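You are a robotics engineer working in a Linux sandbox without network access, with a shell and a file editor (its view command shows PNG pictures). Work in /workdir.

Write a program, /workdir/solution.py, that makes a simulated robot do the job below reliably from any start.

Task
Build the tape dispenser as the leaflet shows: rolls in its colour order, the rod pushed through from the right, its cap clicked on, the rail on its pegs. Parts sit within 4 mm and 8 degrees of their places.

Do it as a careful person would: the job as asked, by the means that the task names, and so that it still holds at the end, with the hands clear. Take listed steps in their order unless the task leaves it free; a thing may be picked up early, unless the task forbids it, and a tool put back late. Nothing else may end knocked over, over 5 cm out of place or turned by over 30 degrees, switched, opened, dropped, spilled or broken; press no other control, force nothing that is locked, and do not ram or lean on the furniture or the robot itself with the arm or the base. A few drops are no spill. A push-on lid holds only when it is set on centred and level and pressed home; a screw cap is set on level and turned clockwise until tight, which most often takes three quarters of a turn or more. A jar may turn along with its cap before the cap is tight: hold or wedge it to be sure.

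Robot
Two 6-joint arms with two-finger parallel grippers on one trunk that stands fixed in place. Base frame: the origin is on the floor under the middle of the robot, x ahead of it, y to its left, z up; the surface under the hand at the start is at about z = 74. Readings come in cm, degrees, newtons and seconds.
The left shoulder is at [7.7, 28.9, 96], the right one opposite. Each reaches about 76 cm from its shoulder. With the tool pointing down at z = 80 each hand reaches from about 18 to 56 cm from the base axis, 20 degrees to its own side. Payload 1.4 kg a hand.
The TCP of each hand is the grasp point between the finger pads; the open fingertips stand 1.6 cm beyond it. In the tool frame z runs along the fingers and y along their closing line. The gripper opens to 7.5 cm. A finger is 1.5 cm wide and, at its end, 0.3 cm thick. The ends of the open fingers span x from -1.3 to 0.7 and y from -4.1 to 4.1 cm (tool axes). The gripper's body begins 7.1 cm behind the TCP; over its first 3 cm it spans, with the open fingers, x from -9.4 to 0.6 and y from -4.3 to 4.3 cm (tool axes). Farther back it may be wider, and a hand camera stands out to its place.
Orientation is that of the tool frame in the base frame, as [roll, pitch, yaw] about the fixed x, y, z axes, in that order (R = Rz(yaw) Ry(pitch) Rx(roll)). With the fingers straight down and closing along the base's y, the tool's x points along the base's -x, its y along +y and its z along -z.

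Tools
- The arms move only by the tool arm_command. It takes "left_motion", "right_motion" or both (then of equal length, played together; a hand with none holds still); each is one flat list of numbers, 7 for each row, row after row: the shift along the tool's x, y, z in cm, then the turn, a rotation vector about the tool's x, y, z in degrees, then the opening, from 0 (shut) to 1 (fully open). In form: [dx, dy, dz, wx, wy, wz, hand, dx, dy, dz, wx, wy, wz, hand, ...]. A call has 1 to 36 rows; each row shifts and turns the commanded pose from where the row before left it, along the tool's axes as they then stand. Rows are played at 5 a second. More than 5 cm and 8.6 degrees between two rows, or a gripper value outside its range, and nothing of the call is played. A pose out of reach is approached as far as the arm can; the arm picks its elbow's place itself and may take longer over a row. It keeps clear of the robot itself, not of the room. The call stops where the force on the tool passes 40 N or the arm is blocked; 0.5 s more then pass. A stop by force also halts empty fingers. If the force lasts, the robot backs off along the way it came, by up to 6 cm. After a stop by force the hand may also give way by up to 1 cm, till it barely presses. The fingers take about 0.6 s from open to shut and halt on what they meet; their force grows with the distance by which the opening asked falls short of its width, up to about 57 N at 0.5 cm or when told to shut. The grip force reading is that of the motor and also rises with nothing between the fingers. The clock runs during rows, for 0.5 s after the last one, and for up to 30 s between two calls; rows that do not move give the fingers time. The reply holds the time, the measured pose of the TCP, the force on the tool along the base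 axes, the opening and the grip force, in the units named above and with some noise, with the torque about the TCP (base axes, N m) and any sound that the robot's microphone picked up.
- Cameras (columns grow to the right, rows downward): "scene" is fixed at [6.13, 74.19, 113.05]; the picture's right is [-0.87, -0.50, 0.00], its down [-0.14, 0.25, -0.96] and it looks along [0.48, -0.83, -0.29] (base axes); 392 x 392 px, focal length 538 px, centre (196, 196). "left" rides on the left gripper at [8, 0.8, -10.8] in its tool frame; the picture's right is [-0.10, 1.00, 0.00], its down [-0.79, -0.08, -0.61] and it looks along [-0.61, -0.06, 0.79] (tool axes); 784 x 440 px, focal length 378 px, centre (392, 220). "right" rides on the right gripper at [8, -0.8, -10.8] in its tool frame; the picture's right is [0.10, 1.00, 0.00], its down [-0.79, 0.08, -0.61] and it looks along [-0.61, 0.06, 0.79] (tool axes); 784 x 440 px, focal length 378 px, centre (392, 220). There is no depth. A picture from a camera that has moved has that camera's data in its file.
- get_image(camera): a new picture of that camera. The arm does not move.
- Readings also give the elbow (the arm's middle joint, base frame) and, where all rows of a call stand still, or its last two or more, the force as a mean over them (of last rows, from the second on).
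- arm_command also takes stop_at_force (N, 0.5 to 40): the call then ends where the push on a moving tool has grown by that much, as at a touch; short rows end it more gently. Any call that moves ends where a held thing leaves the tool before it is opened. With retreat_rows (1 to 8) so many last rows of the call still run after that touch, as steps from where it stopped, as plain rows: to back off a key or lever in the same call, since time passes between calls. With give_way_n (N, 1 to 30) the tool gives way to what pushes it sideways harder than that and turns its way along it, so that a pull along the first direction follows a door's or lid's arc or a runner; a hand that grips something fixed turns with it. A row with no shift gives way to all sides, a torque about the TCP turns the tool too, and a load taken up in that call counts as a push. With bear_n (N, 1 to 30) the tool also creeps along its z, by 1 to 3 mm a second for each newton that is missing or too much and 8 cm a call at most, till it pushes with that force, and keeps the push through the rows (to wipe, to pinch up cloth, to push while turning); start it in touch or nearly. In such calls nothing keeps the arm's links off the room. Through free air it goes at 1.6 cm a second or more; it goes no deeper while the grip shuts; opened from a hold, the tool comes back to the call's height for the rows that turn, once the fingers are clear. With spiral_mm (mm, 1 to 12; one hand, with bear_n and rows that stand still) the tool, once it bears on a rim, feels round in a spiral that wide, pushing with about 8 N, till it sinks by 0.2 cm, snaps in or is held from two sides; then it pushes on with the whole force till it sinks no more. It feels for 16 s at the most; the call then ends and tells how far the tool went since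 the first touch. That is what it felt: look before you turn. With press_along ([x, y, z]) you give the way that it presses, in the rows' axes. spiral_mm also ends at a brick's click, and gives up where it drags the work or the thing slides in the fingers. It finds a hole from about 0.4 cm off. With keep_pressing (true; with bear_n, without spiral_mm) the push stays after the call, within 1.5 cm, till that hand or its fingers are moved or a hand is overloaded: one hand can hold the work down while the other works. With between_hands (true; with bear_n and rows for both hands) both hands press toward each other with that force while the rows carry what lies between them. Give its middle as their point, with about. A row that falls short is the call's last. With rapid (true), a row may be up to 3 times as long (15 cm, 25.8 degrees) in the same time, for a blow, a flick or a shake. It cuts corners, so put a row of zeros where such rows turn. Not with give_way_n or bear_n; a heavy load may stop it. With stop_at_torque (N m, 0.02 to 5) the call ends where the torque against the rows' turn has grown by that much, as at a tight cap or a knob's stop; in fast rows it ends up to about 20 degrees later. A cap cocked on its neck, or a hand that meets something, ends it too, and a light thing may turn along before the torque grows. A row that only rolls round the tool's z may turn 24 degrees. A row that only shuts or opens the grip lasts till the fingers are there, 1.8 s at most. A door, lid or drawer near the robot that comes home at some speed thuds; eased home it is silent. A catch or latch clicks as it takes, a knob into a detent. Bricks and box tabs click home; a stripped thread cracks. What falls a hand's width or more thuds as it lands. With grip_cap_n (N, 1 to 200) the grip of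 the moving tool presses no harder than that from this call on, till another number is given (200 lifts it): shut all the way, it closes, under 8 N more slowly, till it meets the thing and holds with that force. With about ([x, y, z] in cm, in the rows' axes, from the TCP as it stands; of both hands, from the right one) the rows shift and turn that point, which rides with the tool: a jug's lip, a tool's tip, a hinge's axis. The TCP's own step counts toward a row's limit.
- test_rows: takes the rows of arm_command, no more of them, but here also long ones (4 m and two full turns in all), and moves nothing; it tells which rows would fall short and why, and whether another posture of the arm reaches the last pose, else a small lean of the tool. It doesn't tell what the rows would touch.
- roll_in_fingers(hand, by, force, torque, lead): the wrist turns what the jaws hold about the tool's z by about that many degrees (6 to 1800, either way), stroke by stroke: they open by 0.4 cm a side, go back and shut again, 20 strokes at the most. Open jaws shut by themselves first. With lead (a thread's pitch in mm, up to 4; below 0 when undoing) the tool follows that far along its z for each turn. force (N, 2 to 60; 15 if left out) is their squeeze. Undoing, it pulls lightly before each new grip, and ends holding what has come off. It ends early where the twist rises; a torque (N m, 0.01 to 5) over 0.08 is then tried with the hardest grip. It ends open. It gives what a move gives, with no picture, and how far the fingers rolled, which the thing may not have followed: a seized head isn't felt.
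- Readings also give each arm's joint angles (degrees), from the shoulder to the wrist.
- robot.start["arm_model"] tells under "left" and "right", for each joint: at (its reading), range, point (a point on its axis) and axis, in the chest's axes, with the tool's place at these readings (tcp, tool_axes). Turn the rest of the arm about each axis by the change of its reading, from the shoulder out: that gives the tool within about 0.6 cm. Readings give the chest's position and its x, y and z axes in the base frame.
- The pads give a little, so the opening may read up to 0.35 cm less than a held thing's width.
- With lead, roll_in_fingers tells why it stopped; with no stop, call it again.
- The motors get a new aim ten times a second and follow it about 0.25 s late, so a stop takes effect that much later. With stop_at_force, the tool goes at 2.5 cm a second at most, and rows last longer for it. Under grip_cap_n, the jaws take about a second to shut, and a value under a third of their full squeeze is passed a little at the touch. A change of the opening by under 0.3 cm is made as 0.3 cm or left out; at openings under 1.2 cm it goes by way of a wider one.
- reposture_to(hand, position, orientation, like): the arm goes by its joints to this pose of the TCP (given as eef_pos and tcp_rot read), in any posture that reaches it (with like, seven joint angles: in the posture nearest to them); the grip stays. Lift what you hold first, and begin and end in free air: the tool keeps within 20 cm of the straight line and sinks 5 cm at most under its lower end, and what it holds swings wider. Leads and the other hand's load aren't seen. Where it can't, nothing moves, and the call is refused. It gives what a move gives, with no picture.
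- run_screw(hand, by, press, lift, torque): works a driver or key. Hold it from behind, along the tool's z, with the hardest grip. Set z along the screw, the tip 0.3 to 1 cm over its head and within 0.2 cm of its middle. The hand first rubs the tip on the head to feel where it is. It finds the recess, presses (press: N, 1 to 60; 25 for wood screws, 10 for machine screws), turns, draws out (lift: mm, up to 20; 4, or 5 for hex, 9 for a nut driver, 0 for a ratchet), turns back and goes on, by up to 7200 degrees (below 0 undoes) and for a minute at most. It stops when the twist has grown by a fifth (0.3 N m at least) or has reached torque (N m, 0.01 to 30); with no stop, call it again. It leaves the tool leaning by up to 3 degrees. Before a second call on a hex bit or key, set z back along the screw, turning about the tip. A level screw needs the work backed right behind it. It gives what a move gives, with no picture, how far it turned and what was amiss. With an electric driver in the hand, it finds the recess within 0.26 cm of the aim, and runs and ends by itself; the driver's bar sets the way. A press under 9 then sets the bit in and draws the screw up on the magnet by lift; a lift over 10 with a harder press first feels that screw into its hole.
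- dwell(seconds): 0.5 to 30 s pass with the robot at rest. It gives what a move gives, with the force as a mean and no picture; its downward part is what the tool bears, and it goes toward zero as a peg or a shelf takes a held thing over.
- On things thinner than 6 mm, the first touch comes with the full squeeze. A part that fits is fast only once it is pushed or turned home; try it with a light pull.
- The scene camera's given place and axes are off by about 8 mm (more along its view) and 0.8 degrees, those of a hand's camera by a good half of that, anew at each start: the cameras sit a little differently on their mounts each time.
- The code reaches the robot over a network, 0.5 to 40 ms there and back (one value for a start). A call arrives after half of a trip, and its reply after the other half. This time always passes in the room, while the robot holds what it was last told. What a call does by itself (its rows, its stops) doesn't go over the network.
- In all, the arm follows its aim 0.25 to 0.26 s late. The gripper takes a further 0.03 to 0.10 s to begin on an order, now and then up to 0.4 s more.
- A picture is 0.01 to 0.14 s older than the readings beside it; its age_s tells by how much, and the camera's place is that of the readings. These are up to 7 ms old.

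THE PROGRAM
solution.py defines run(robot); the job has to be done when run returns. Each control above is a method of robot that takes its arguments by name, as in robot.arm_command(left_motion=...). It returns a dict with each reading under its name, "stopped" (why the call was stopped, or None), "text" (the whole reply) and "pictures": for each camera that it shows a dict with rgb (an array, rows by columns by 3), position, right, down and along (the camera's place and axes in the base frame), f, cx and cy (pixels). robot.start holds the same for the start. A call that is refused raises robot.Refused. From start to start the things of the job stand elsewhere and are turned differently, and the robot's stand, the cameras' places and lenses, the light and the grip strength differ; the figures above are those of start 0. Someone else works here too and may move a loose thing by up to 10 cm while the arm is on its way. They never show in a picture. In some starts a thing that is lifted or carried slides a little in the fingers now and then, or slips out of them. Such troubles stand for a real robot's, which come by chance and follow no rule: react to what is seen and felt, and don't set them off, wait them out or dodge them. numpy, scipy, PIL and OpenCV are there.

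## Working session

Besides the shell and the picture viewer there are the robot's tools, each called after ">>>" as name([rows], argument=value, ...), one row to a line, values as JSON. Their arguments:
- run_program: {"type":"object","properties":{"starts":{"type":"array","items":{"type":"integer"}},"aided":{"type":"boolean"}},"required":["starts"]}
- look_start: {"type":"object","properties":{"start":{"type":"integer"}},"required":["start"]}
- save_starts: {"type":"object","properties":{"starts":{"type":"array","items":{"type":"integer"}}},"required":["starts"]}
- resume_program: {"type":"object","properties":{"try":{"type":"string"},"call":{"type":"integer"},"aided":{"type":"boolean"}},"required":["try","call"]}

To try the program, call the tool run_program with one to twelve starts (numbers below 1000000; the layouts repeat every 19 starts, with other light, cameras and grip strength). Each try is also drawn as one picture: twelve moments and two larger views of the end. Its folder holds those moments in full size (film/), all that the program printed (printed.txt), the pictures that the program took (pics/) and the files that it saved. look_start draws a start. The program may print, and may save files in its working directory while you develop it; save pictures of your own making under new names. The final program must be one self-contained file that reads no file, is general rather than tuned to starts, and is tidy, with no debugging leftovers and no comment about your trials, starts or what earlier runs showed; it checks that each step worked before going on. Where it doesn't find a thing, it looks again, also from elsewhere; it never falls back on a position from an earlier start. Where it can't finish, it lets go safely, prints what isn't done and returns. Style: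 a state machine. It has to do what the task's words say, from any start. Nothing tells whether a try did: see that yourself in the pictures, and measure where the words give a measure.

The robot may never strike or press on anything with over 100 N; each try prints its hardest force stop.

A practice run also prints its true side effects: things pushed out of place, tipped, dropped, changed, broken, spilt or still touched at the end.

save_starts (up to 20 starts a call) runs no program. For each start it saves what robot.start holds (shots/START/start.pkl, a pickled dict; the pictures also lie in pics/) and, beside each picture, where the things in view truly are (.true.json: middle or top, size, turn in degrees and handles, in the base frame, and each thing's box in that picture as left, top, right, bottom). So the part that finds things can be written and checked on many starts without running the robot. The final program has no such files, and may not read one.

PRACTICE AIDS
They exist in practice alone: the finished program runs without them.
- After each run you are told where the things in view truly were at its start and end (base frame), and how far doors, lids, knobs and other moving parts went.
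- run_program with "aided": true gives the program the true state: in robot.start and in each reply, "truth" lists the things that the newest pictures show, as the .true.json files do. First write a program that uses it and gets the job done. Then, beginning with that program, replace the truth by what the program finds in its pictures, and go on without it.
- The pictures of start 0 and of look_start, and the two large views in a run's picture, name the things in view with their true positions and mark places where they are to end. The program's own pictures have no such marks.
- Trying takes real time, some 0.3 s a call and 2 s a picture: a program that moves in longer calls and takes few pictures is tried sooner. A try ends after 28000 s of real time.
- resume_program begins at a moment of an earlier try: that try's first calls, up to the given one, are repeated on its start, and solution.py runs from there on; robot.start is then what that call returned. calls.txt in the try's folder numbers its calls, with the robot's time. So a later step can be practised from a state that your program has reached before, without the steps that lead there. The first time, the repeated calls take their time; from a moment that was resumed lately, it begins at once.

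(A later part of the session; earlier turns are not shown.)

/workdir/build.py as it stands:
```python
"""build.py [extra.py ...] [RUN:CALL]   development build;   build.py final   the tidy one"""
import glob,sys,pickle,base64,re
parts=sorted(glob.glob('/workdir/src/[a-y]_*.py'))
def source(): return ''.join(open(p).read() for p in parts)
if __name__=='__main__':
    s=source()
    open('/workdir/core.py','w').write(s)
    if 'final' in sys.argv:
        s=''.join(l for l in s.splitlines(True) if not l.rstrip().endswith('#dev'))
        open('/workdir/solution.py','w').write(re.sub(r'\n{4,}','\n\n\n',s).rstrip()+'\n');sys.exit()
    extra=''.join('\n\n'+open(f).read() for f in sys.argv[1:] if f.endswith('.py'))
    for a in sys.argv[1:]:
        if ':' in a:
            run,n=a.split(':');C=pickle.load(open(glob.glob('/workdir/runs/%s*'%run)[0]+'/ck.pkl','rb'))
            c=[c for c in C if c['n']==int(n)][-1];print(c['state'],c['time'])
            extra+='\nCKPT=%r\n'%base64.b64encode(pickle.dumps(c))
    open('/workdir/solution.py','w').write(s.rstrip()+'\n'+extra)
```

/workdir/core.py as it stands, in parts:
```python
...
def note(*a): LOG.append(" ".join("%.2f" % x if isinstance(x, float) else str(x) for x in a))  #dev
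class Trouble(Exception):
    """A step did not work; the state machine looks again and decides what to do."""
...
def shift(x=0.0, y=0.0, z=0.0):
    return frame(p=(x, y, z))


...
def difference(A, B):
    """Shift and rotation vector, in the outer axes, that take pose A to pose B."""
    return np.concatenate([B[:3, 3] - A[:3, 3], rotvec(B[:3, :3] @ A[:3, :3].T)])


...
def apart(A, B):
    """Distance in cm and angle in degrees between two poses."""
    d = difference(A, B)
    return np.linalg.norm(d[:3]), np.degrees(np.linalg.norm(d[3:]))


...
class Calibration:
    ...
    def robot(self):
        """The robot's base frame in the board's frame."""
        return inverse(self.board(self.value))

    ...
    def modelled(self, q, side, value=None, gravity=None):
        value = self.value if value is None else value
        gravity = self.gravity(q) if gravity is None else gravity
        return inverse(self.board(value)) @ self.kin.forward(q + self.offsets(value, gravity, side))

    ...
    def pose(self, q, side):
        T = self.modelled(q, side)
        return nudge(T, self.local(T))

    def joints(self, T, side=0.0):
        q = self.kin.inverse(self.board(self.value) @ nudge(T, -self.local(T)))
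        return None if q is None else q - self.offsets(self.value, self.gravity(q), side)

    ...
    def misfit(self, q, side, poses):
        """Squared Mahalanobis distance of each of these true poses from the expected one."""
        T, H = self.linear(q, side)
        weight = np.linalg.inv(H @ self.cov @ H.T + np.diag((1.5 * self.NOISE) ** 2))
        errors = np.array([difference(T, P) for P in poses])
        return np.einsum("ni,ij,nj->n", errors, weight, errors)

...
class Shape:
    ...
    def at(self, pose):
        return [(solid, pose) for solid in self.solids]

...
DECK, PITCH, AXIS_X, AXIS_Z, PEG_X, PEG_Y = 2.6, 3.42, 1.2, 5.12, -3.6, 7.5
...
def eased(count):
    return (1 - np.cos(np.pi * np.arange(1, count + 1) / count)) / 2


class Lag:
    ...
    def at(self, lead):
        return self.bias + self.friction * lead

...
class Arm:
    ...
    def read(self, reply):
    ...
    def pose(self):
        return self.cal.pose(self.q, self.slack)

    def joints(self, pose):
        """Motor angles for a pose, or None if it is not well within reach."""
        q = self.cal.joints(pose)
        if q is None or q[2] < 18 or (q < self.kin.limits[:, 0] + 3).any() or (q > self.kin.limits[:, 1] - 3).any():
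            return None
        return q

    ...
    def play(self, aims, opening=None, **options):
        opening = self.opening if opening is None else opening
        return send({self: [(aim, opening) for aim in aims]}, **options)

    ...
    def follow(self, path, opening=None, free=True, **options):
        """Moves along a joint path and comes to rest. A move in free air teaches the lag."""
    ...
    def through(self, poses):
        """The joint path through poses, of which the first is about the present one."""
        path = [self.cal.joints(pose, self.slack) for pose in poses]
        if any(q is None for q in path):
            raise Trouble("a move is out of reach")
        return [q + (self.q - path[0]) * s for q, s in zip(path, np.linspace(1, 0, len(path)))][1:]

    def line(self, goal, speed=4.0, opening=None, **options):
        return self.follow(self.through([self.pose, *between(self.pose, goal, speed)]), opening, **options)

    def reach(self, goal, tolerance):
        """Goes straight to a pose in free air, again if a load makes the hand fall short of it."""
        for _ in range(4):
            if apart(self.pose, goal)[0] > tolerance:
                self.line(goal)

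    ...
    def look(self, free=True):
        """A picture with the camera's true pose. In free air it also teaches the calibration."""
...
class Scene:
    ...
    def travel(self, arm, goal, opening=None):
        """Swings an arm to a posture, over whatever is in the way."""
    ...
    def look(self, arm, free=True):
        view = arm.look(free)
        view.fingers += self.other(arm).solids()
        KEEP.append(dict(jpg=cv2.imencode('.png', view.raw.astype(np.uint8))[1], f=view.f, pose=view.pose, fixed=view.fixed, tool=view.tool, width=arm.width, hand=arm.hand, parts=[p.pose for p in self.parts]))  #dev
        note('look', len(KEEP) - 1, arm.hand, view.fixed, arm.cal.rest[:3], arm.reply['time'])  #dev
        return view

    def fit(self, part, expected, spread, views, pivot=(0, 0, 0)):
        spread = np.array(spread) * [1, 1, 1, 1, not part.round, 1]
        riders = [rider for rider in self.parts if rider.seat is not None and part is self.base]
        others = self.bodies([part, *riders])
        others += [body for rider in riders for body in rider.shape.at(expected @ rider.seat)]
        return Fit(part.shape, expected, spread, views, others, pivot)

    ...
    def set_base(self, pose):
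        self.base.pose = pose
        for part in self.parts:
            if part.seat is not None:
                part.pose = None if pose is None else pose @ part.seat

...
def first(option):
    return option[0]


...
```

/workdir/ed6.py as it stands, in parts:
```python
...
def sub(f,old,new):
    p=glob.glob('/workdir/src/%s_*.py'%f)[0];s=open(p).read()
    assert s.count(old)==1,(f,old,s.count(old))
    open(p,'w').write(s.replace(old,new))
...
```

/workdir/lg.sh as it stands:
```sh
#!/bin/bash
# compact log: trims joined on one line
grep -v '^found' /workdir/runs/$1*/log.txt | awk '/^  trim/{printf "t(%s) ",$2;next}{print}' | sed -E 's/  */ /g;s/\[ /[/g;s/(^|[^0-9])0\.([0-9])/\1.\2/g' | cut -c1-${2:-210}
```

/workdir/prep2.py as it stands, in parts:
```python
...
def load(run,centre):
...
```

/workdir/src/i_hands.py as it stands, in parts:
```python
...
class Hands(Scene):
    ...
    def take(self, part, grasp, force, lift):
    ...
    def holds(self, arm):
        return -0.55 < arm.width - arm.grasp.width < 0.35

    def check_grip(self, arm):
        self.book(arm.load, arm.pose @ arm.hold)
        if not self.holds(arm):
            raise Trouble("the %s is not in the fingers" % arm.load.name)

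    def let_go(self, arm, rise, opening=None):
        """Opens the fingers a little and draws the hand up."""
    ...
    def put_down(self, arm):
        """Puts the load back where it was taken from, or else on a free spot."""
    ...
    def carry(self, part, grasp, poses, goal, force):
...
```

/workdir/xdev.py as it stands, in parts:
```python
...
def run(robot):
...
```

View /workdir/v/a.png

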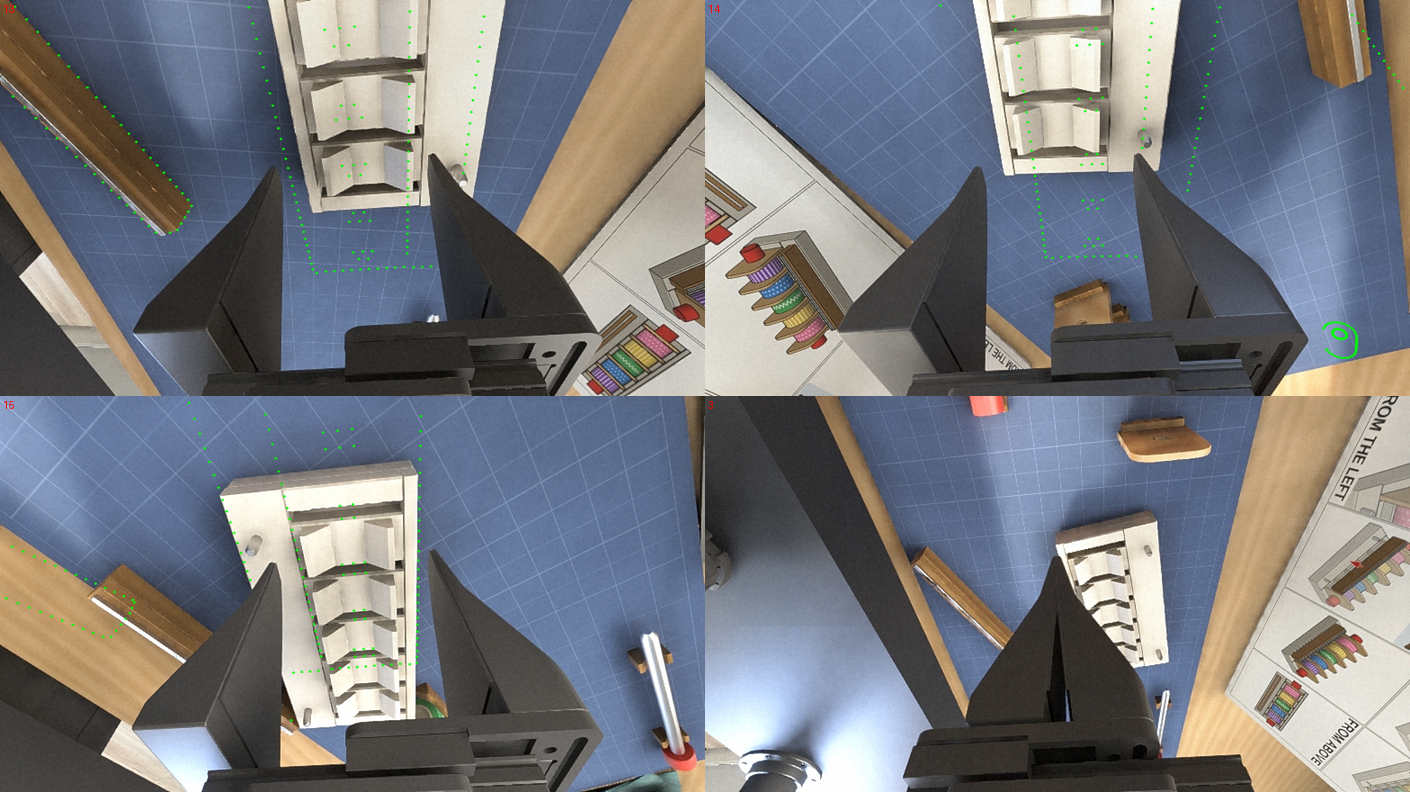

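```bash
cd /workdir && cat > t79.py <<'EOF'
import glob,re,numpy as np,collections
D=collections.defaultdict(list)
for f in glob.glob('runs/0[5-7]*/log.txt'):
    L=open(f).read().split('\n');st=''
    for i,l in enumerate(L):
        if l.startswith('=='): st=l.split()[1]
        if l.startswith('relocate'):
            n=[float(x) for x in re.findall(r'-?\d+\.?\d*(?:e-?\d+)?',l)]
            name=l.split('[')[0].split()[-1]
            kind='survey' if st=='survey' else 'down' if any(x.startswith('down') for x in L[i-3:i]) else 'seize'
            D[name,kind].append((np.linalg.norm(n[:3]),np.linalg.norm(n[3:6]),n[6],n[7],f[5:-8],st))
for k,v in sorted(D.items()):
    a=np.array([x[:4] for x in v]);ok=a[:,2]>=0.5
    print(k,len(v),'far',np.percentile(a[ok,0],[50,95,99]).round(2),'ang',np.percentile(a[ok,1],[50,95,99]).round(1),'sup',np.percentile(a[ok,2],[1,5,50]).round(2))
    odd=[x for x in v if x[2]>=0.5 and (x[0]>0.5 or (x[2]<0.8 and k[0] in('base','rail')))]
    print('     ',' '.join('%s:%.1f/%.2f'%(x[4].replace('_start','-'),x[0],x[2]) for x in odd[:14]),len(odd))
EOF
python3 t79.py; ./lg.sh 078_start100 200 | grep -B8 -A8 'TROUBLE' | grep -v '^left_\|^relocate' | cut -c1-260; python3 - <<'EOF'
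import pickle
for t in pickle.load(open('/workdir/runs/078_start100/trace.pkl','rb')):
    if 'short' in t['text']: print(t['hand'],t['q'].round(),t['aims'][0].round(),t['aims'][-1].round(),[l for l in t['text'].split('\n') if 'short' in l])
EOF
```

```text
('base', 'down') 78 far [0.3  0.74 1.79] ang [0.2 0.5 0.8] sup [0.74 0.95 0.99]
      057-56:0.5/0.96 078-110:2.0/0.56 066-90:0.2/0.79 061-61:0.8/1.00 057-39:0.5/0.99 050-51:0.6/0.99 077-281:0.5/0.95 061-63:0.6/0.99 060-46:0.7/0.99 060-46:1.7/0.98 064-84:0.7/1.00 063-72:0.6/1.00 063-72:0.5/1.00 077-274:0.7/1.00 19
('base', 'seize') 87 far [0.06 0.13 0.41] ang [0.1 0.2 0.2] sup [0.66 0.95 1.  ]
      078-110:1.6/0.61 078-110:0.1/0.67 055-52:0.1/0.75 056-52:0.1/0.74 4
('base', 'survey') 74 far [0.01 0.51 1.12] ang [0.  0.5 1.7] sup [0.75 0.82 0.97]
      055-52:1.0/0.89 053-52:0.1/0.76 053-52:0.0/0.75 061-71:1.5/0.81 054-52:0.1/0.75 066-99:0.5/0.87 066-99:0.5/0.87 066-99:0.5/0.88 8
('cap', 'down') 11 far [0.52 0.77 0.82] ang [0.7 1.1 1.2] sup [0.96 0.96 0.99]
      060-54:0.7/1.00 078-111:0.6/1.00 078-108:0.8/1.00 063-72:0.5/0.96 062-59:0.5/0.99 064-89:0.7/0.99 6
('cap', 'seize') 80 far [0.09 0.22 0.26] ang [0.5 1.4 2.2] sup [0.73 0.77 0.97]
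       0
('cap', 'survey') 74 far [0.   0.03 0.45] ang [0.1 0.4 0.7] sup [0.55 0.76 0.97]
      061-70:1.2/0.89 1
('divider', 'down') 3 far [0.23 0.38 0.4 ] ang [0.3 0.3 0.3] sup [0.88 0.88 0.88]
       0
('divider', 'seize') 420 far [0.03 0.07 0.09] ang [0.3 0.7 0.8] sup [0.63 0.72 0.98]
       0
('divider', 'survey') 121 far [0.01 0.17 0.82] ang [0.2 2.7 6.3] sup [0.55 0.67 0.87]
      055-52:0.9/0.81 055-52:1.3/0.90 2
('rail', 'down') 31 far [0.35 0.75 0.77] ang [0.2 0.8 0.9] sup [0.93 0.99 1.  ]
      057-56:0.5/1.00 061-64:0.8/1.00 078-105:0.5/0.99 078-102:0.6/1.00 077-285:0.7/1.00 077-333:0.5/1.00 064-83:0.5/1.00 057-45:0.5/1.00 063-75:0.7/1.00 060-48:0.6/1.00 060-38:0.7/1.00 11
('rail', 'seize') 103 far [0.04 0.09 0.13] ang [0.  0.1 0.2] sup [0.88 0.94 1.  ]
      078-105:0.0/0.55 1
('rail', 'survey') 76 far [0.01 0.06 0.07] ang [0.  0.1 0.1] sup [0.76 0.8  0.92]
      055-52:0.0/0.79 066-99:0.0/0.77 066-99:0.0/0.73 3
('rod', 'seize') 275 far [0.16 0.71 0.84] ang [0.2 3.3 3.8] sup [0.74 0.79 0.95]
      064-86:0.6/0.96 057-56:0.5/0.90 078-101:0.6/0.95 061-64:0.9/0.93 060-50:0.7/0.94 060-49:1.1/0.97 066-90:0.8/0.84 061-61:0.7/0.87 057-39:0.6/0.94 061-60:0.8/0.96 063-81:0.8/0.91 050-51:0.7/0.80 060-54:0.6/0.97 078-102:0.6/0.91 40
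('rod', 'survey') 58 far [0.01 0.02 0.03] ang [0.  0.1 0.1] sup [0.9  0.93 0.96]
       0
('roll', 'down') 1 far [0.28 0.28 0.28] ang [0.1 0.1 0.1] sup [0.87 0.87 0.87]
       0
('roll', 'seize') 350 far [0.07 0.11 0.13] ang [0.2 0.5 0.8] sup [0.83 0.94 1.  ]
       0
('roll', 'survey') 210 far [0.01 0.19 0.44] ang [0.1 0.6 2.1] sup [0.71 0.82 0.94]
      055-52:0.6/1.00 056-52:0.5/0.99 2
lifted 1.32 [0. .02 -.03 .09 -.12 .02] [-.3, .7, -3.5]
STOP None time: 1003.0
TROUBLE set_rail the left arm was stopped on its way: fell short
== recover call 571 t 1003.00
== survey call 572 t 1005.10
look 123 left True [-.17 -.05 -.11] 1019.50
look 124 left True [-.24 -.1 -0. ] 1024.00
look 125 left True [-.02 -.1 .06] 1028.80
look 126 left True [.01 -.09 .1 ] 1033.60
look 127 left True [.01 -.15 .1 ] 1039.00
look 128 right True [-.14 .04 -.01] 1045.10
left [ 17. -26. 143.  39.  70. -34.] [ -8.  -5. 112.  75.  88. -39.] [ 20. -28. 146.  36.  68. -33.] ['left hand out of reach, approached as far as the arm can: row 10 (row 10: the arm would meet the other arm; short by 0.4 cm and 1.0 degrees)']
```

```bash
cd /workdir && cat runs/*/printed.txt 2>/dev/null | grep -o '^[a-z_]*: the .* is not where it was' | sort | uniq -c; grep -l 'not where it was' runs/*/printed.txt | sed 's#runs/##;s#/printed.txt##' | tr '\n' ' '; echo; for f in $(grep -l 'TROUBLE.*not where it was' runs/0[5-7]*/log.txt); do echo $f $(grep -m1 -B4 'TROUBLE.*not where it was' $f | grep -E '^(convey|relocate|chose|==)' | cut -c1-60 | tr -s ' ' | tr '\n' '|'); done
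```

```text
      1 aim_rod: the base is not where it was
      5 click_cap: the cap is not where it was
      7 home_rod: the rod is not where it was
      5 place_base: the base is not where it was
      1 set_cap: the cap is not where it was
      1 set_divider: the divider is not where it was
      1 take_rod: the rod is not where it was
013_start8 021_start11 024_start11 036_start0 036_start17 036_start7 049_start21 055_start52 060_start49 061_start70 061_start71 064_start89 065_start94 065_start95 065_start98 066_start90 077_start263 
runs/055_start52/log.txt relocate blue roll [ 0.22 -0.04 0.03 0.11 1.37 0. ] 0.2|
runs/060_start49/log.txt convey base left 1.14 1.14 4.94 [-0.59 -1.2 0. ] -5.00 2.|relocate base [ 0.68 -0.08 0. 0. 0. -1.47] 0.18 158|
runs/061_start70/log.txt relocate cap [-0.49 0.57 0.02 0. 0. 0.58] 0.31 180|
runs/061_start71/log.txt
runs/064_start89/log.txt == set_divider call 155 t 373.90|chose divider left 0.00 0.00|relocate divider [ 0. -0.03 -0. 0.13 0. 0.24] 0.43 |
runs/066_start90/log.txt relocate rod [-0.1 -0.14 0.01 -0.18 0.01 0.24] 0.33 175|
runs/077_start263/log.txt convey base left 0.00 0.00 4.94 [ 4.64 -7.14 0. ] -5.00 2.|relocate base [ 1.69 0.08 0. 0. 0. -1.44] 0.32 196|
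```

```bash
cd /workdir && sed -n '/^class Calibration/,$p' src/b_kin.py; python3 - <<'EOF'
import pickle,glob,numpy as np
np.set_printoptions(precision=1,suppress=True,linewidth=200)
import collections
D=collections.defaultdict(list)
for f in glob.glob('runs/07[78]*/trace.pkl'):
    if '110' in f: continue
    for t in pickle.load(open(f,'rb')):
        if len(t['aims'])>8 and 'stopped' not in t['text']:
            D[(t['load'] or 'none').split()[-1]].append((np.abs(t['aims'][-1]-t['q']).max(),np.abs(t['aims'][-1]-t['q']-t['bias'][:,0]).max(),f[5:17],t['time'],len(t['aims'])))
for k,v in D.items():
    v.sort(key=lambda x:-x[1]);print(k,len(v),[(round(x[0],1),round(x[1],1),x[2],x[3],x[4]) for x in v[:4]],np.percentile([x[1] for x in v],[50,90,99]))
EOF
```

```text
class Calibration:
    """Where the hand truly is for given motor angles, learnt from the camera's fixes on the board.

    Its unknowns are the joints' zero errors, their sag under gravity, their play and the
    board's place. What they leave unexplained at the newest fix is applied near that fix.
    """

    MEAN = np.array([0] * 6 + [0.0, 0.3, 0.4, 0.3, 0.3, 0.0] + [0.18, 0, 0, 0, 0.04, 0.04] + [0] * 4, float)
    SPREAD = np.array([0.7, 1, 2, 2.5, 2.5, 4] + [0.01, 0.3, 0.4, 0.4, 0.4, 0.01] + [0.06, 0.02, 0.02, 0.02, 0.05, 0.05]
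                      + [1.5, 1.5, 0.3, 2])
    NOISE = np.array([0.12, 0.12, 0.1, 0.005, 0.005, 0.004])

    def __init__(self, kinematics, board):
        self.kin = kinematics
        self.value = self.MEAN.copy()
        self.value[18:21] = board
        self.cov = np.diag(self.SPREAD ** 2)
        self.anchor, self.rest = None, np.zeros(6)

    def gravity(self, q):
        T, points, axes = self.kin.chain(q)
        centres = [points[1:3].mean(0), points[2:4].mean(0), points[4], points[5] + 5 * T[:3, 2]]
        torque = np.zeros(6)
        for centre, mass, last in zip(centres, (1.0, 0.8, 0.5, 0.9), (1, 2, 3, 5)):
            arm = centre - points[:last + 1]
            torque[:last + 1] += 0.0981 * mass * (arm[:, 0] * axes[:last + 1, 1] - arm[:, 1] * axes[:last + 1, 0])
        return (torque - [0, 6, 4.7, 0.4, 0, 0]) * [1, 0.2, 1, 1, 1, 1]

    @staticmethod
    def board(value):
        return flat(value[18], value[19], value[21], value[20])

    @property
    def robot(self):
        """The robot's base frame in the board's frame."""
        return inverse(self.board(self.value))

    @staticmethod
    def offsets(value, gravity, side):
        return value[:6] + value[6:12] * gravity - value[12:18] * side

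    def modelled(self, q, side, value=None, gravity=None):
        value = self.value if value is None else value
        gravity = self.gravity(q) if gravity is None else gravity
        return inverse(self.board(value)) @ self.kin.forward(q + self.offsets(value, gravity, side))

    def local(self, T):
        if self.anchor is None:
            return np.zeros(6)
        far, angle = apart(self.anchor, T)
        return self.rest * np.exp(-(far / 20) ** 2 - (angle / 60) ** 2)

    def pose(self, q, side):
        T = self.modelled(q, side)
        return nudge(T, self.local(T))

    def joints(self, T, side=0.0):
        q = self.kin.inverse(self.board(self.value) @ nudge(T, -self.local(T)))
        return None if q is None else q - self.offsets(self.value, self.gravity(q), side)

    def linear(self, q, side):
        gravity = self.gravity(q)
        T = self.modelled(q, side, self.value, gravity)
        steps = np.eye(len(self.value)) * 0.01
        return T, np.array([difference(T, self.modelled(q, side, self.value + s, gravity)) for s in steps]).T / 0.01

    def misfit(self, q, side, poses):
        """Squared Mahalanobis distance of each of these true poses from the expected one."""
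        T, H = self.linear(q, side)
        weight = np.linalg.inv(H @ self.cov @ H.T + np.diag((1.5 * self.NOISE) ** 2))
        errors = np.array([difference(T, P) for P in poses])
        return np.einsum("ni,ij,nj->n", errors, weight, errors)

    def learn(self, q, side, true):
        before = self.value.copy()
        for _ in range(2):
            T, H = self.linear(q, side)
            gain = self.cov @ H.T @ np.linalg.inv(H @ self.cov @ H.T + np.diag(self.NOISE ** 2))
            self.value = before + gain @ (difference(T, true) + H @ (self.value - before))
        self.cov = self.cov - gain @ H @ self.cov
        self.cov = (self.cov + self.cov.T) / 2

    def pin(self, q, side, true):
        self.anchor, self.rest = true, difference(self.modelled(q, side), true)


none 1615 [(np.float64(2.8), np.float64(3.9), '078_start100', 1003.0, 13), (np.float64(1.9), np.float64(2.2), '077_start333', 841.6, 31), (np.float64(2.1), np.float64(2.0), '078_start101', 105.9, 36), (np.float64(2.0), np.float64(1.9), '077_start314', 883.0, 20)] [0.8 1.1 1.5]
base 39 [(np.float64(3.8), np.float64(4.1), '077_start90/', 141.9, 13), (np.float64(3.7), np.float64(3.9), '078_start108', 110.2, 10), (np.float64(3.3), np.float64(3.5), '077_start281', 225.3, 10), (np.float64(3.1), np.float64(3.5), '078_start109', 139.0, 13)] [1.5 3.5 4. ]
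divider 815 [(np.float64(1.0), np.float64(1.5), '078_start104', 337.7, 19), (np.float64(0.7), np.float64(1.5), '078_start111', 179.7, 9), (np.float64(1.2), np.float64(1.4), '078_start105', 191.2, 28), (np.float64(1.4), np.float64(1.4), '078_start108', 275.3, 19)] [0.9 1.1 1.4]
roll 352 [(np.float64(0.8), np.float64(1.4), '078_start103', 454.8, 9), (np.float64(1.3), np.float64(1.4), '078_start101', 530.6, 15), (np.float64(1.4), np.float64(1.3), '078_start107', 541.4, 15), (np.float64(1.4), np.float64(1.3), '078_start103', 461.1, 15)] [0.8 1.1 1.3]
rod 48 [(np.float64(1.1), np.float64(1.3), '078_start100', 701.5, 29), (np.float64(0.5), np.float64(1.2), '077_start285', 577.1, 27), (np.float64(0.9), np.float64(1.1), '077_start309', 690.3, 29), (np.float64(1.3), np.float64(1.1), '078_start107', 610.2, 9)] [0.8 1.1 1.2]
cap 87 [(np.float64(0.3), np.float64(1.3), '078_start108', 858.0, 21), (np.float64(0.9), np.float64(1.2), '077_start281', 987.1, 9), (np.float64(2.1), np.float64(1.2), '077_start314', 846.0, 13), (np.float64(0.7), np.float64(1.2), '077_start281', 984.5, 21)] [0.8 1.  1.3]
rail 175 [(np.float64(1.9), np.float64(2.0), '077_start238', 119.4, 10), (np.float64(1.7), np.float64(1.9), '078_start105', 110.9, 10), (np.float64(1.4), np.float64(1.6), '077_start314', 122.7, 10), (np.float64(1.3), np.float64(1.6), '077_start333', 121.0, 10)] [0.8 1.1 1.7]
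```

```bash
cd /workdir && cat > ed13.py <<'EOF'
from ed6 import sub
# a part that has been moved
sub('i','''    def relocate(self, part, views):
        """Corrects the pose of a part that is about where it was thought to be."""
''','''    def slid(self, part, fit, views):
        """Whether a long part fits better farther along its length, which its sides do not tell."""
        rivals = (self.fit(part, fit.pose @ shift(y=steps * PITCH), ALONG, views) for steps in (-3, -2, -1, 1, 2, 3))
        long = part in (self.base, self.rod, self.rail) and self.lies(part)
        rivals = list(rivals) if long else []  #dev
        if long: note("slid", fit.evidence, *[rival.evidence for rival in rivals])  #dev
        return long and any(rival.evidence > fit.evidence + 10 for rival in rivals)

    def lies(self, part):
        return part.seat is None and all(arm.load is not part for arm in self.arms)

    def relocate(self, part, views, leeway=2.0):
        """Corrects the pose of a part that is within some leeway of where it was thought to be."""
''')
sub('i','''        if fit.support < 0.5:
            raise Trouble("the %s is not where it was" % part.name)
''','''        if fit.support < 0.5 or apart(part.pose, fit.pose)[0] > leeway or self.slid(part, fit, views):
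            raise Trouble("the %s is not where it was" % part.name)
''')
sub('i','''            return sum(fit.count * (fit.support - 0.5) for fit in fits)
''','''            return sum(fit.evidence for fit in fits)
''')
sub('d','''    def measure(self, reach):
''','''    @property
    def evidence(self):
        return self.count * (self.support - 0.5)

    def measure(self, reach):
''')
sub('e','''THREADED = (''','''ALONG = (0.1, 0.8, 0.02, 0, 0, 0.3)                          # a long part whose sides have been found
THREADED = (''')
sub('i','''        for _ in range(3):
            self.travel(arm, arm.joints(rise @ part.pose @ grasp.tool), grasp.opening)
            self.relocate(part, [self.look(arm)])
            if apart(arm.pose, rise @ part.pose @ grasp.tool)[0] < 2:
                break
''','''        for _ in range(3):
            self.travel(arm, arm.joints(rise @ part.pose @ grasp.tool), grasp.opening)
            self.relocate(part, [self.look(arm)], 0.7 if self.lies(part) else 2.5)
            if apart(arm.pose, rise @ part.pose @ grasp.tool)[0] < 2:
                break
''')
# a hand that is held up
sub('f','''        if free and not stopped:
            driven =''','''        if free and not stopped:
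            if np.abs(self.aim - self.q).max() > HELD_UP:
                self.relax()
                raise Trouble("the %s hand has met something on its way" % self.hand)
            driven =''')
sub('f','''PLAY = 0.15
''','''HELD_UP = 6.0                                                # degrees of lag that no load explains
PLAY = 0.15
''')
sub('f','''    def led(self, path):''','''    def relax(self):
        """Takes the aim back to where the arm is, so that it presses on nothing."""
        way = self.q + self.lag.at(0) - self.aim
        self.play([self.aim + s * way for s in np.linspace(0, 1, int(np.abs(way).sum() / 7) + 2)[1:]])

    def led(self, path):''')
sub('i','''        arm.play([arm.q + arm.lag.at(0)])
''','''        arm.relax()
''')
sub('i','''        self.take(part, grasp, force, poses[0][2, 3] - part.pose[2, 3])
        arm.follow(arm.through([pose @ grasp.tool for pose in poses]))
        self.check_grip(arm)
        arm.reach(poses[-1] @ grasp.tool, 0.4)
        arm.line(goal @ grasp.tool, free=False)
''','''        try:
            self.take(part, grasp, force, poses[0][2, 3] - part.pose[2, 3])
            path = arm.through([pose @ grasp.tool for pose in poses])
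            for stretch in np.array_split(path, len(path) // 7 + 1):
                arm.follow(stretch)
                self.check_grip(arm)
            arm.reach(poses[-1] @ grasp.tool, 0.4)
        except Trouble:
            if arm.load and self.holds(arm):
                self.put_down(arm)
                self.let_go(arm, 4)
            raise
        arm.line(goal @ grasp.tool, free=False)
''')
sub('i','''    def carry(self, part, grasp, poses, goal, force):
''','''    def carry(self, part, grasp, poses, goal, force):
        """Carries a part in short stretches, so as to feel in time what it meets; then it is put back."""
''')
sub('i','''            steps = eased(int(max(np.linalg.norm(way) / 1.2, (abs(angle) + np.degrees(np.linalg.norm(tilt))) / 4)) + 3)
''','''            count = int(max(np.linalg.norm(way) / 1.2, (abs(angle) + np.degrees(np.linalg.norm(tilt))) / 4)) + 4
''')
sub('i','''for s in (0, *steps)]''','''for s in np.linspace(0, 1, count)]''')
# a board that has been pushed
sub('b','''        before = self.value.copy()
''','''        before = self.value.copy()
        if self.misfit(q, side, [true])[0] > self.GATE:   # the board has been pushed
            note("BOARD", self.misfit(q, side, [true])[0], difference(self.modelled(q, side), true))  #dev
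            self.cov[18:, 18:] += np.diag([5.0, 5.0, 0.0, 6.0]) ** 2
''')
sub('b','''    NOISE = np.array([0.12, 0.12, 0.1, 0.005, 0.005, 0.004])
''','''    NOISE = np.array([0.12, 0.12, 0.1, 0.005, 0.005, 0.004])
    GATE = 60   # the largest misfit that these unknowns explain
''')
sub('f','if best < 60 and','if best < self.cal.GATE and')
EOF
python3 ed13.py && python3 build.py xdev.py 078_start110:31; cat src/i_hands.py | sed -n '/def carry/,$p'
```

```text
place_base 97.3
    def carry(self, part, grasp, poses, goal, force):
        """Carries a part in short stretches, so as to feel in time what it meets; then it is put back."""
        arm, unloaded = grasp.arm, grasp.arm.lag.at(0)
        try:
            self.take(part, grasp, force, poses[0][2, 3] - part.pose[2, 3])
            path = arm.through([pose @ grasp.tool for pose in poses])
            for stretch in np.array_split(path, len(path) // 7 + 1):
                arm.follow(stretch)
                self.check_grip(arm)
            arm.reach(poses[-1] @ grasp.tool, 0.4)
        except Trouble:
            if arm.load and self.holds(arm):
                self.put_down(arm)
                self.let_go(arm, 4)
            raise
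        arm.line(goal @ grasp.tool, free=False)
        arm.lag.bias = unloaded
        note("down", difference(goal @ grasp.tool, arm.pose) * [1, 1, 1, 57, 57, 57])  #dev
        self.let_go(arm, 4)
        _, _, part.spread = min(part.rests[::-1], key=lambda rest: np.linalg.norm(np.abs(rest[0][2]) - np.abs(goal[2])))
        part.pose = goal
        self.relocate(part, [self.look(arm)])
```

>>> resume_program(try="078_start110", call=31)

```text
start 110: the program ran to its end; ended at 1110 s after 584 calls; force stops 0; side effects: none; picture: runs/079_start110/film.png
truly, at the start (base frame, cm): dispenser base middle [37.6, 13.8, 76.8], turned 99.0 degrees; divider middle [40.2, 51.6, 78.5], turned -90.0 degrees; divider middle [40.2, 47.6, 78.5], turned -90.0 degrees; divider middle [40.2, 43.6, 78.5], turned -90.0 degrees; divider middle [40.2, 39.6, 78.5], turned -90.0 degrees; divider middle [40.2, 35.6, 78.5], turned -90.0 degrees; divider middle [40.2, 31.6, 78.5], turned -90.0 degrees; washi tape middle [26.8, -14.1, 77.2], turned 179.0 degrees; washi tape middle [26.8, -25.3, 77.2], turned 179.0 degrees; washi tape middle [26.8, -2.9, 77.2], turned 179.0 degrees; washi tape middle [26.8, -19.7, 77.2], turned 179.0 degrees; washi tape middle [26.8, -8.5, 77.2], turned 179.0 degrees; dispenser rod middle [44.8, -13.6, 76.2], turned -93.0 degrees; front rail middle [21.2, 14.3, 76.3], turned -63.0 degrees; end cap middle [27.2, 35.6, 76.2], turned -90.0 degrees; blue project board middle [32.2, 13.1, 75.1], turned -90.0 degrees
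truly, at the end (base frame, cm): dispenser base middle [36.8, 3.0, 76.8], turned -94.0 degrees; divider middle [38.6, 11.3, 80.0], turned 86.0 degrees; divider middle [38.3, 7.9, 80.0], turned 86.0 degrees; divider middle [38.1, 4.6, 80.0], turned 86.0 degrees; divider middle [37.9, 1.2, 80.0], turned 86.0 degrees; divider middle [37.7, -2.2, 80.0], turned 86.0 degrees; divider middle [37.4, -5.6, 80.0], turned -94.0 degrees; washi tape middle [38.4, 9.6, 79.8], turned 176.0 degrees; washi tape middle [38.2, 6.4, 79.8], turned 176.0 degrees; washi tape middle [38.0, 3.1, 79.8], turned -4.0 degrees; washi tape middle [37.7, -0.3, 79.8], turned 176.0 degrees; washi tape middle [37.5, -3.7, 79.8], turned -4.0 degrees; dispenser rod middle [38.1, 2.4, 79.8], turned -4.0 degrees; front rail middle [33.2, 3.2, 79.0], turned -94.0 degrees; end cap middle [38.7, 12.7, 79.8], turned -4.0 degrees; folded teal t-shirt middle [49.6, -48.2, 77.1], turned -89.0 degrees
place_base: the base is not where it was
The dispenser is built.
```

```bash
cd /workdir && ./lg.sh 079 150 | grep -E '^(slid|BOARD|relocate base|down|convey)' | head -20; cat > xbump.py <<'EOF'
def experiment(J,state):
    rel=J.relocate;first=[J.left.robot.n<40]
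    def lenient(part,views,leeway=2.0):
        if first[0]:
            first[0]=False;J.set_base(J.fit(part,part.pose,part.spread,views).pose);return
        rel(part,views,leeway)
    J.relocate=lenient
    ns=J.next_state
    J.next_state=lambda:None if sum(d.seat is not None for d in J.dividers)>=1 else ns()
    J.run(state)
EOF
python3 build.py xdev.py xbump.py 078_start110:31
```

```text
convey base left .11 .00 4.94 [7.09 -6.53 0. ] -20.79 2.20
relocate base [.98 -1.23 0. 0. 0. -.45] .59 219
relocate base [.74 .34 0. 0. 0. -.17] .41 2202
slid 352.00 -145.50 -84.50 7.00 6.00 -95.00 -200.50
slid 299.00 -31.00 68.50 145.50 153.00 76.50 -16.50
convey base left .91 .00 4.94 [4.25 -10.56 0. ] -5.00 9.20
relocate base [-0. .08 0. 0. 0. -.13] .99 213
slid 104.50 -6.00 .00 65.00 65.50 50.50 23.00
down [.05 .03 .26 -.37 .11 .39]
relocate base [.2 .1 0. 0. 0. .56] 1.00 212
slid 106.00 -29.50 -22.50 54.50 66.00 45.50 23.00
slid 42.00 -39.50 -47.00 -19.50 -18.00 -34.00 -50.00
convey cap left .36 .17 2.40 [-1.97 14.25 1.2 ] -.00 3.64
down [-.01 .09 .06 .15 .09 .18]
slid 51.00 7.50 20.00 38.00 38.00 25.00 13.00
place_base 97.3
```

>>> resume_program(try="078_start110", call=31)

```text
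start 110: the program ran to its end; ended at 328 s after 113 calls; force stops 0; side effects: none; picture: runs/080_start110/film.png
truly, at the start (base frame, cm): dispenser base middle [37.6, 13.8, 76.8], turned 99.0 degrees; divider middle [40.2, 51.6, 78.5], turned -90.0 degrees; divider middle [40.2, 47.6, 78.5], turned -90.0 degrees; divider middle [40.2, 43.6, 78.5], turned -90.0 degrees; divider middle [40.2, 39.6, 78.5], turned -90.0 degrees; divider middle [40.2, 35.6, 78.5], turned -90.0 degrees; divider middle [40.2, 31.6, 78.5], turned -90.0 degrees; washi tape middle [26.8, -14.1, 77.2], turned 179.0 degrees; washi tape middle [26.8, -25.3, 77.2], turned 179.0 degrees; washi tape middle [26.8, -2.9, 77.2], turned 179.0 degrees; washi tape middle [26.8, -19.7, 77.2], turned 179.0 degrees; washi tape middle [26.8, -8.5, 77.2], turned 179.0 degrees; dispenser rod middle [44.8, -13.6, 76.2], turned -93.0 degrees; front rail middle [21.2, 14.3, 76.3], turned -63.0 degrees; end cap middle [27.2, 35.6, 76.2], turned -90.0 degrees; blue project board middle [32.2, 13.1, 75.1], turned -90.0 degrees
truly, at the end (base frame, cm): dispenser base middle [36.3, 2.4, 76.8], turned -95.0 degrees; divider middle [40.1, 51.3, 78.5], turned -90.0 degrees; divider middle [40.1, 47.3, 78.5], turned -90.0 degrees; divider middle [40.1, 43.3, 78.5], turned -90.0 degrees; divider middle [40.2, 39.3, 78.5], turned -90.0 degrees; divider middle [40.2, 35.3, 78.5], turned -90.0 degrees; divider middle [36.7, -6.2, 80.0], turned -95.0 degrees; washi tape middle [26.9, -14.4, 77.2], turned 0.0 degrees; washi tape middle [26.9, -25.6, 77.2], turned 0.0 degrees; washi tape middle [26.8, -3.2, 77.2], turned 179.0 degrees; washi tape middle [26.9, -20.0, 77.2], turned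 180.0 degrees; washi tape middle [26.9, -8.8, 77.2], turned 1.0 degrees; dispenser rod middle [44.9, -13.9, 76.2], turned -180.0 degrees; front rail middle [18.8, 12.3, 76.3], turned -80.0 degrees; end cap middle [27.2, 35.3, 76.2], turned -85.0 degrees; blue project board middle [32.3, 12.8, 75.1], turned -90.0 degrees
place_base: the left hand has met something on its way
Not done: the pink roll is not built in; the yellow roll is not built in; the green roll is not built in; the blue roll is not built in; the purple roll is not built in; the rod is not built in; the cap is not built in; the divider is not built in; the rail is not built in; the rod is not home; the cap is not clicked on.
```

```bash
cd /workdir && ./lg.sh 080 150 | grep -E '^(==|BOARD|TROUBLE|relocate (base|rail)|down|convey)' | head -24; cat > xboard.py <<'EOF'
def experiment(J,state):
    ns=J.next_state
    J.next_state=lambda:None if sum(d.seat is not None for d in J.dividers)>=1 else ns()
    J.run('recover')
EOF
python3 build.py xdev.py xboard.py 078_start110:49
```

```text
== place_base call 31 t 97.30
convey base left .11 .00 4.94 [7.09 -6.53 0. ] -20.79 2.20
TROUBLE place_base the left hand has met something on its way
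== recover call 50 t 139.60
== survey call 51 t 140.90
relocate base [-.09 .18 -0. 0. -0. -.02] .46 2269
relocate rail [-.23 -.84 0. 0. 0. -1.23] .12 678
== place_base call 74 t 197.90
convey base left 1.08 .00 4.94 [4.25 -10.35 0. ] -5.00 3.20
relocate base [-0. .07 0. 0. 0. -.16] 1.00 211
down [-.31 -.32 .2 -1. 1.04 -.24]
relocate base [-.31 -.15 0. 0. 0. -.08] 1.00 214
== place_base call 94 t 237.40
== set_divider call 94 t 237.40
== end call 144 t 327.80
place_base 133.8
```

>>> resume_program(try="078_start110", call=49)

```text
start 110: the program ran to its end; ended at 286 s after 73 calls; force stops 0; side effects: none; picture: runs/081_start110/film.png
truly, at the start (base frame, cm): dispenser base middle [37.6, 13.8, 76.8], turned 99.0 degrees; divider middle [40.2, 51.6, 78.5], turned -90.0 degrees; divider middle [40.2, 47.6, 78.5], turned -90.0 degrees; divider middle [40.2, 43.6, 78.5], turned -90.0 degrees; divider middle [40.2, 39.6, 78.5], turned -90.0 degrees; divider middle [40.2, 35.6, 78.5], turned -90.0 degrees; divider middle [40.2, 31.6, 78.5], turned -90.0 degrees; washi tape middle [26.8, -14.1, 77.2], turned 179.0 degrees; washi tape middle [26.8, -25.3, 77.2], turned 179.0 degrees; washi tape middle [26.8, -2.9, 77.2], turned 179.0 degrees; washi tape middle [26.8, -19.7, 77.2], turned 179.0 degrees; washi tape middle [26.8, -8.5, 77.2], turned 179.0 degrees; dispenser rod middle [44.8, -13.6, 76.2], turned -93.0 degrees; front rail middle [21.2, 14.3, 76.3], turned -63.0 degrees; end cap middle [27.2, 35.6, 76.2], turned -90.0 degrees; blue project board middle [32.2, 13.1, 75.1], turned -90.0 degrees
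truly, at the end (base frame, cm): dispenser base middle [31.4, 3.5, 76.8], turned -87.0 degrees; divider middle [44.9, 42.1, 78.5], turned -82.0 degrees; divider middle [45.5, 38.1, 78.5], turned -82.0 degrees; divider middle [46.1, 33.9, 78.5], turned -82.0 degrees; divider middle [46.6, 30.0, 78.5], turned -82.0 degrees; divider middle [47.1, 26.2, 78.5], turned -82.0 degrees; divider middle [33.0, -4.9, 80.0], turned -87.0 degrees; washi tape middle [40.7, -24.9, 77.2], turned -172.0 degrees; washi tape middle [42.2, -35.9, 77.2], turned -172.0 degrees; washi tape middle [39.1, -13.8, 77.2], turned -172.0 degrees; washi tape middle [41.4, -30.4, 77.2], turned -172.0 degrees; washi tape middle [39.9, -19.3, 77.2], turned -172.0 degrees; dispenser rod middle [58.4, -21.9, 76.2], turned -172.0 degrees; front rail middle [29.4, -21.6, 76.3], turned -83.0 degrees; end cap middle [34.3, 24.4, 76.2], turned -29.0 degrees; blue project board middle [42.3, 2.8, 75.1], turned -82.0 degrees
Not done: the pink roll is not built in; the yellow roll is not built in; the green roll is not built in; the blue roll is not built in; the purple roll is not built in; the rod is not built in; the cap is not built in; the divider is not built in; the rail is not built in; the rod is not home; the cap is not clicked on.
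```

```bash
cd /workdir && ./lg.sh 081 150 | grep -E '^(==|BOARD|TROUBLE|look|convey|seated)' | head -40 | awk '/^look/{printf "%s%s ",substr($3,1,1),substr($4,1,1);next}{print}'; cp -r src src_bak7; python3 build.py xdev.py
```

```text
== recover call 49 t 133.80
== survey call 50 t 135.30
BOARD 6169.46 [-7.53 12.46 -.01 .01 -0. -.14]
lT lT lT lT lT rF rF BOARD 9793.18 [-12.98 12.73 -.1 0. 0. -.14]
rT rT rT == place_base call 73 t 190.70
convey rail right .82 .17 1.40 [-15.81 -22.47 1.3 ] -.00 6.10
rT rT == place_base call 88 t 221.20
convey base right .00 .00 4.94 [-10.7 2.09 0. ] -5.00 6.40
rT rT == place_base call 102 t 246.20
== set_divider call 102 t 246.20
lT lT lT seated divider [-.04 .05 .01 -.57 .12 -.01] .95 142
== end call 122 t 285.60
```

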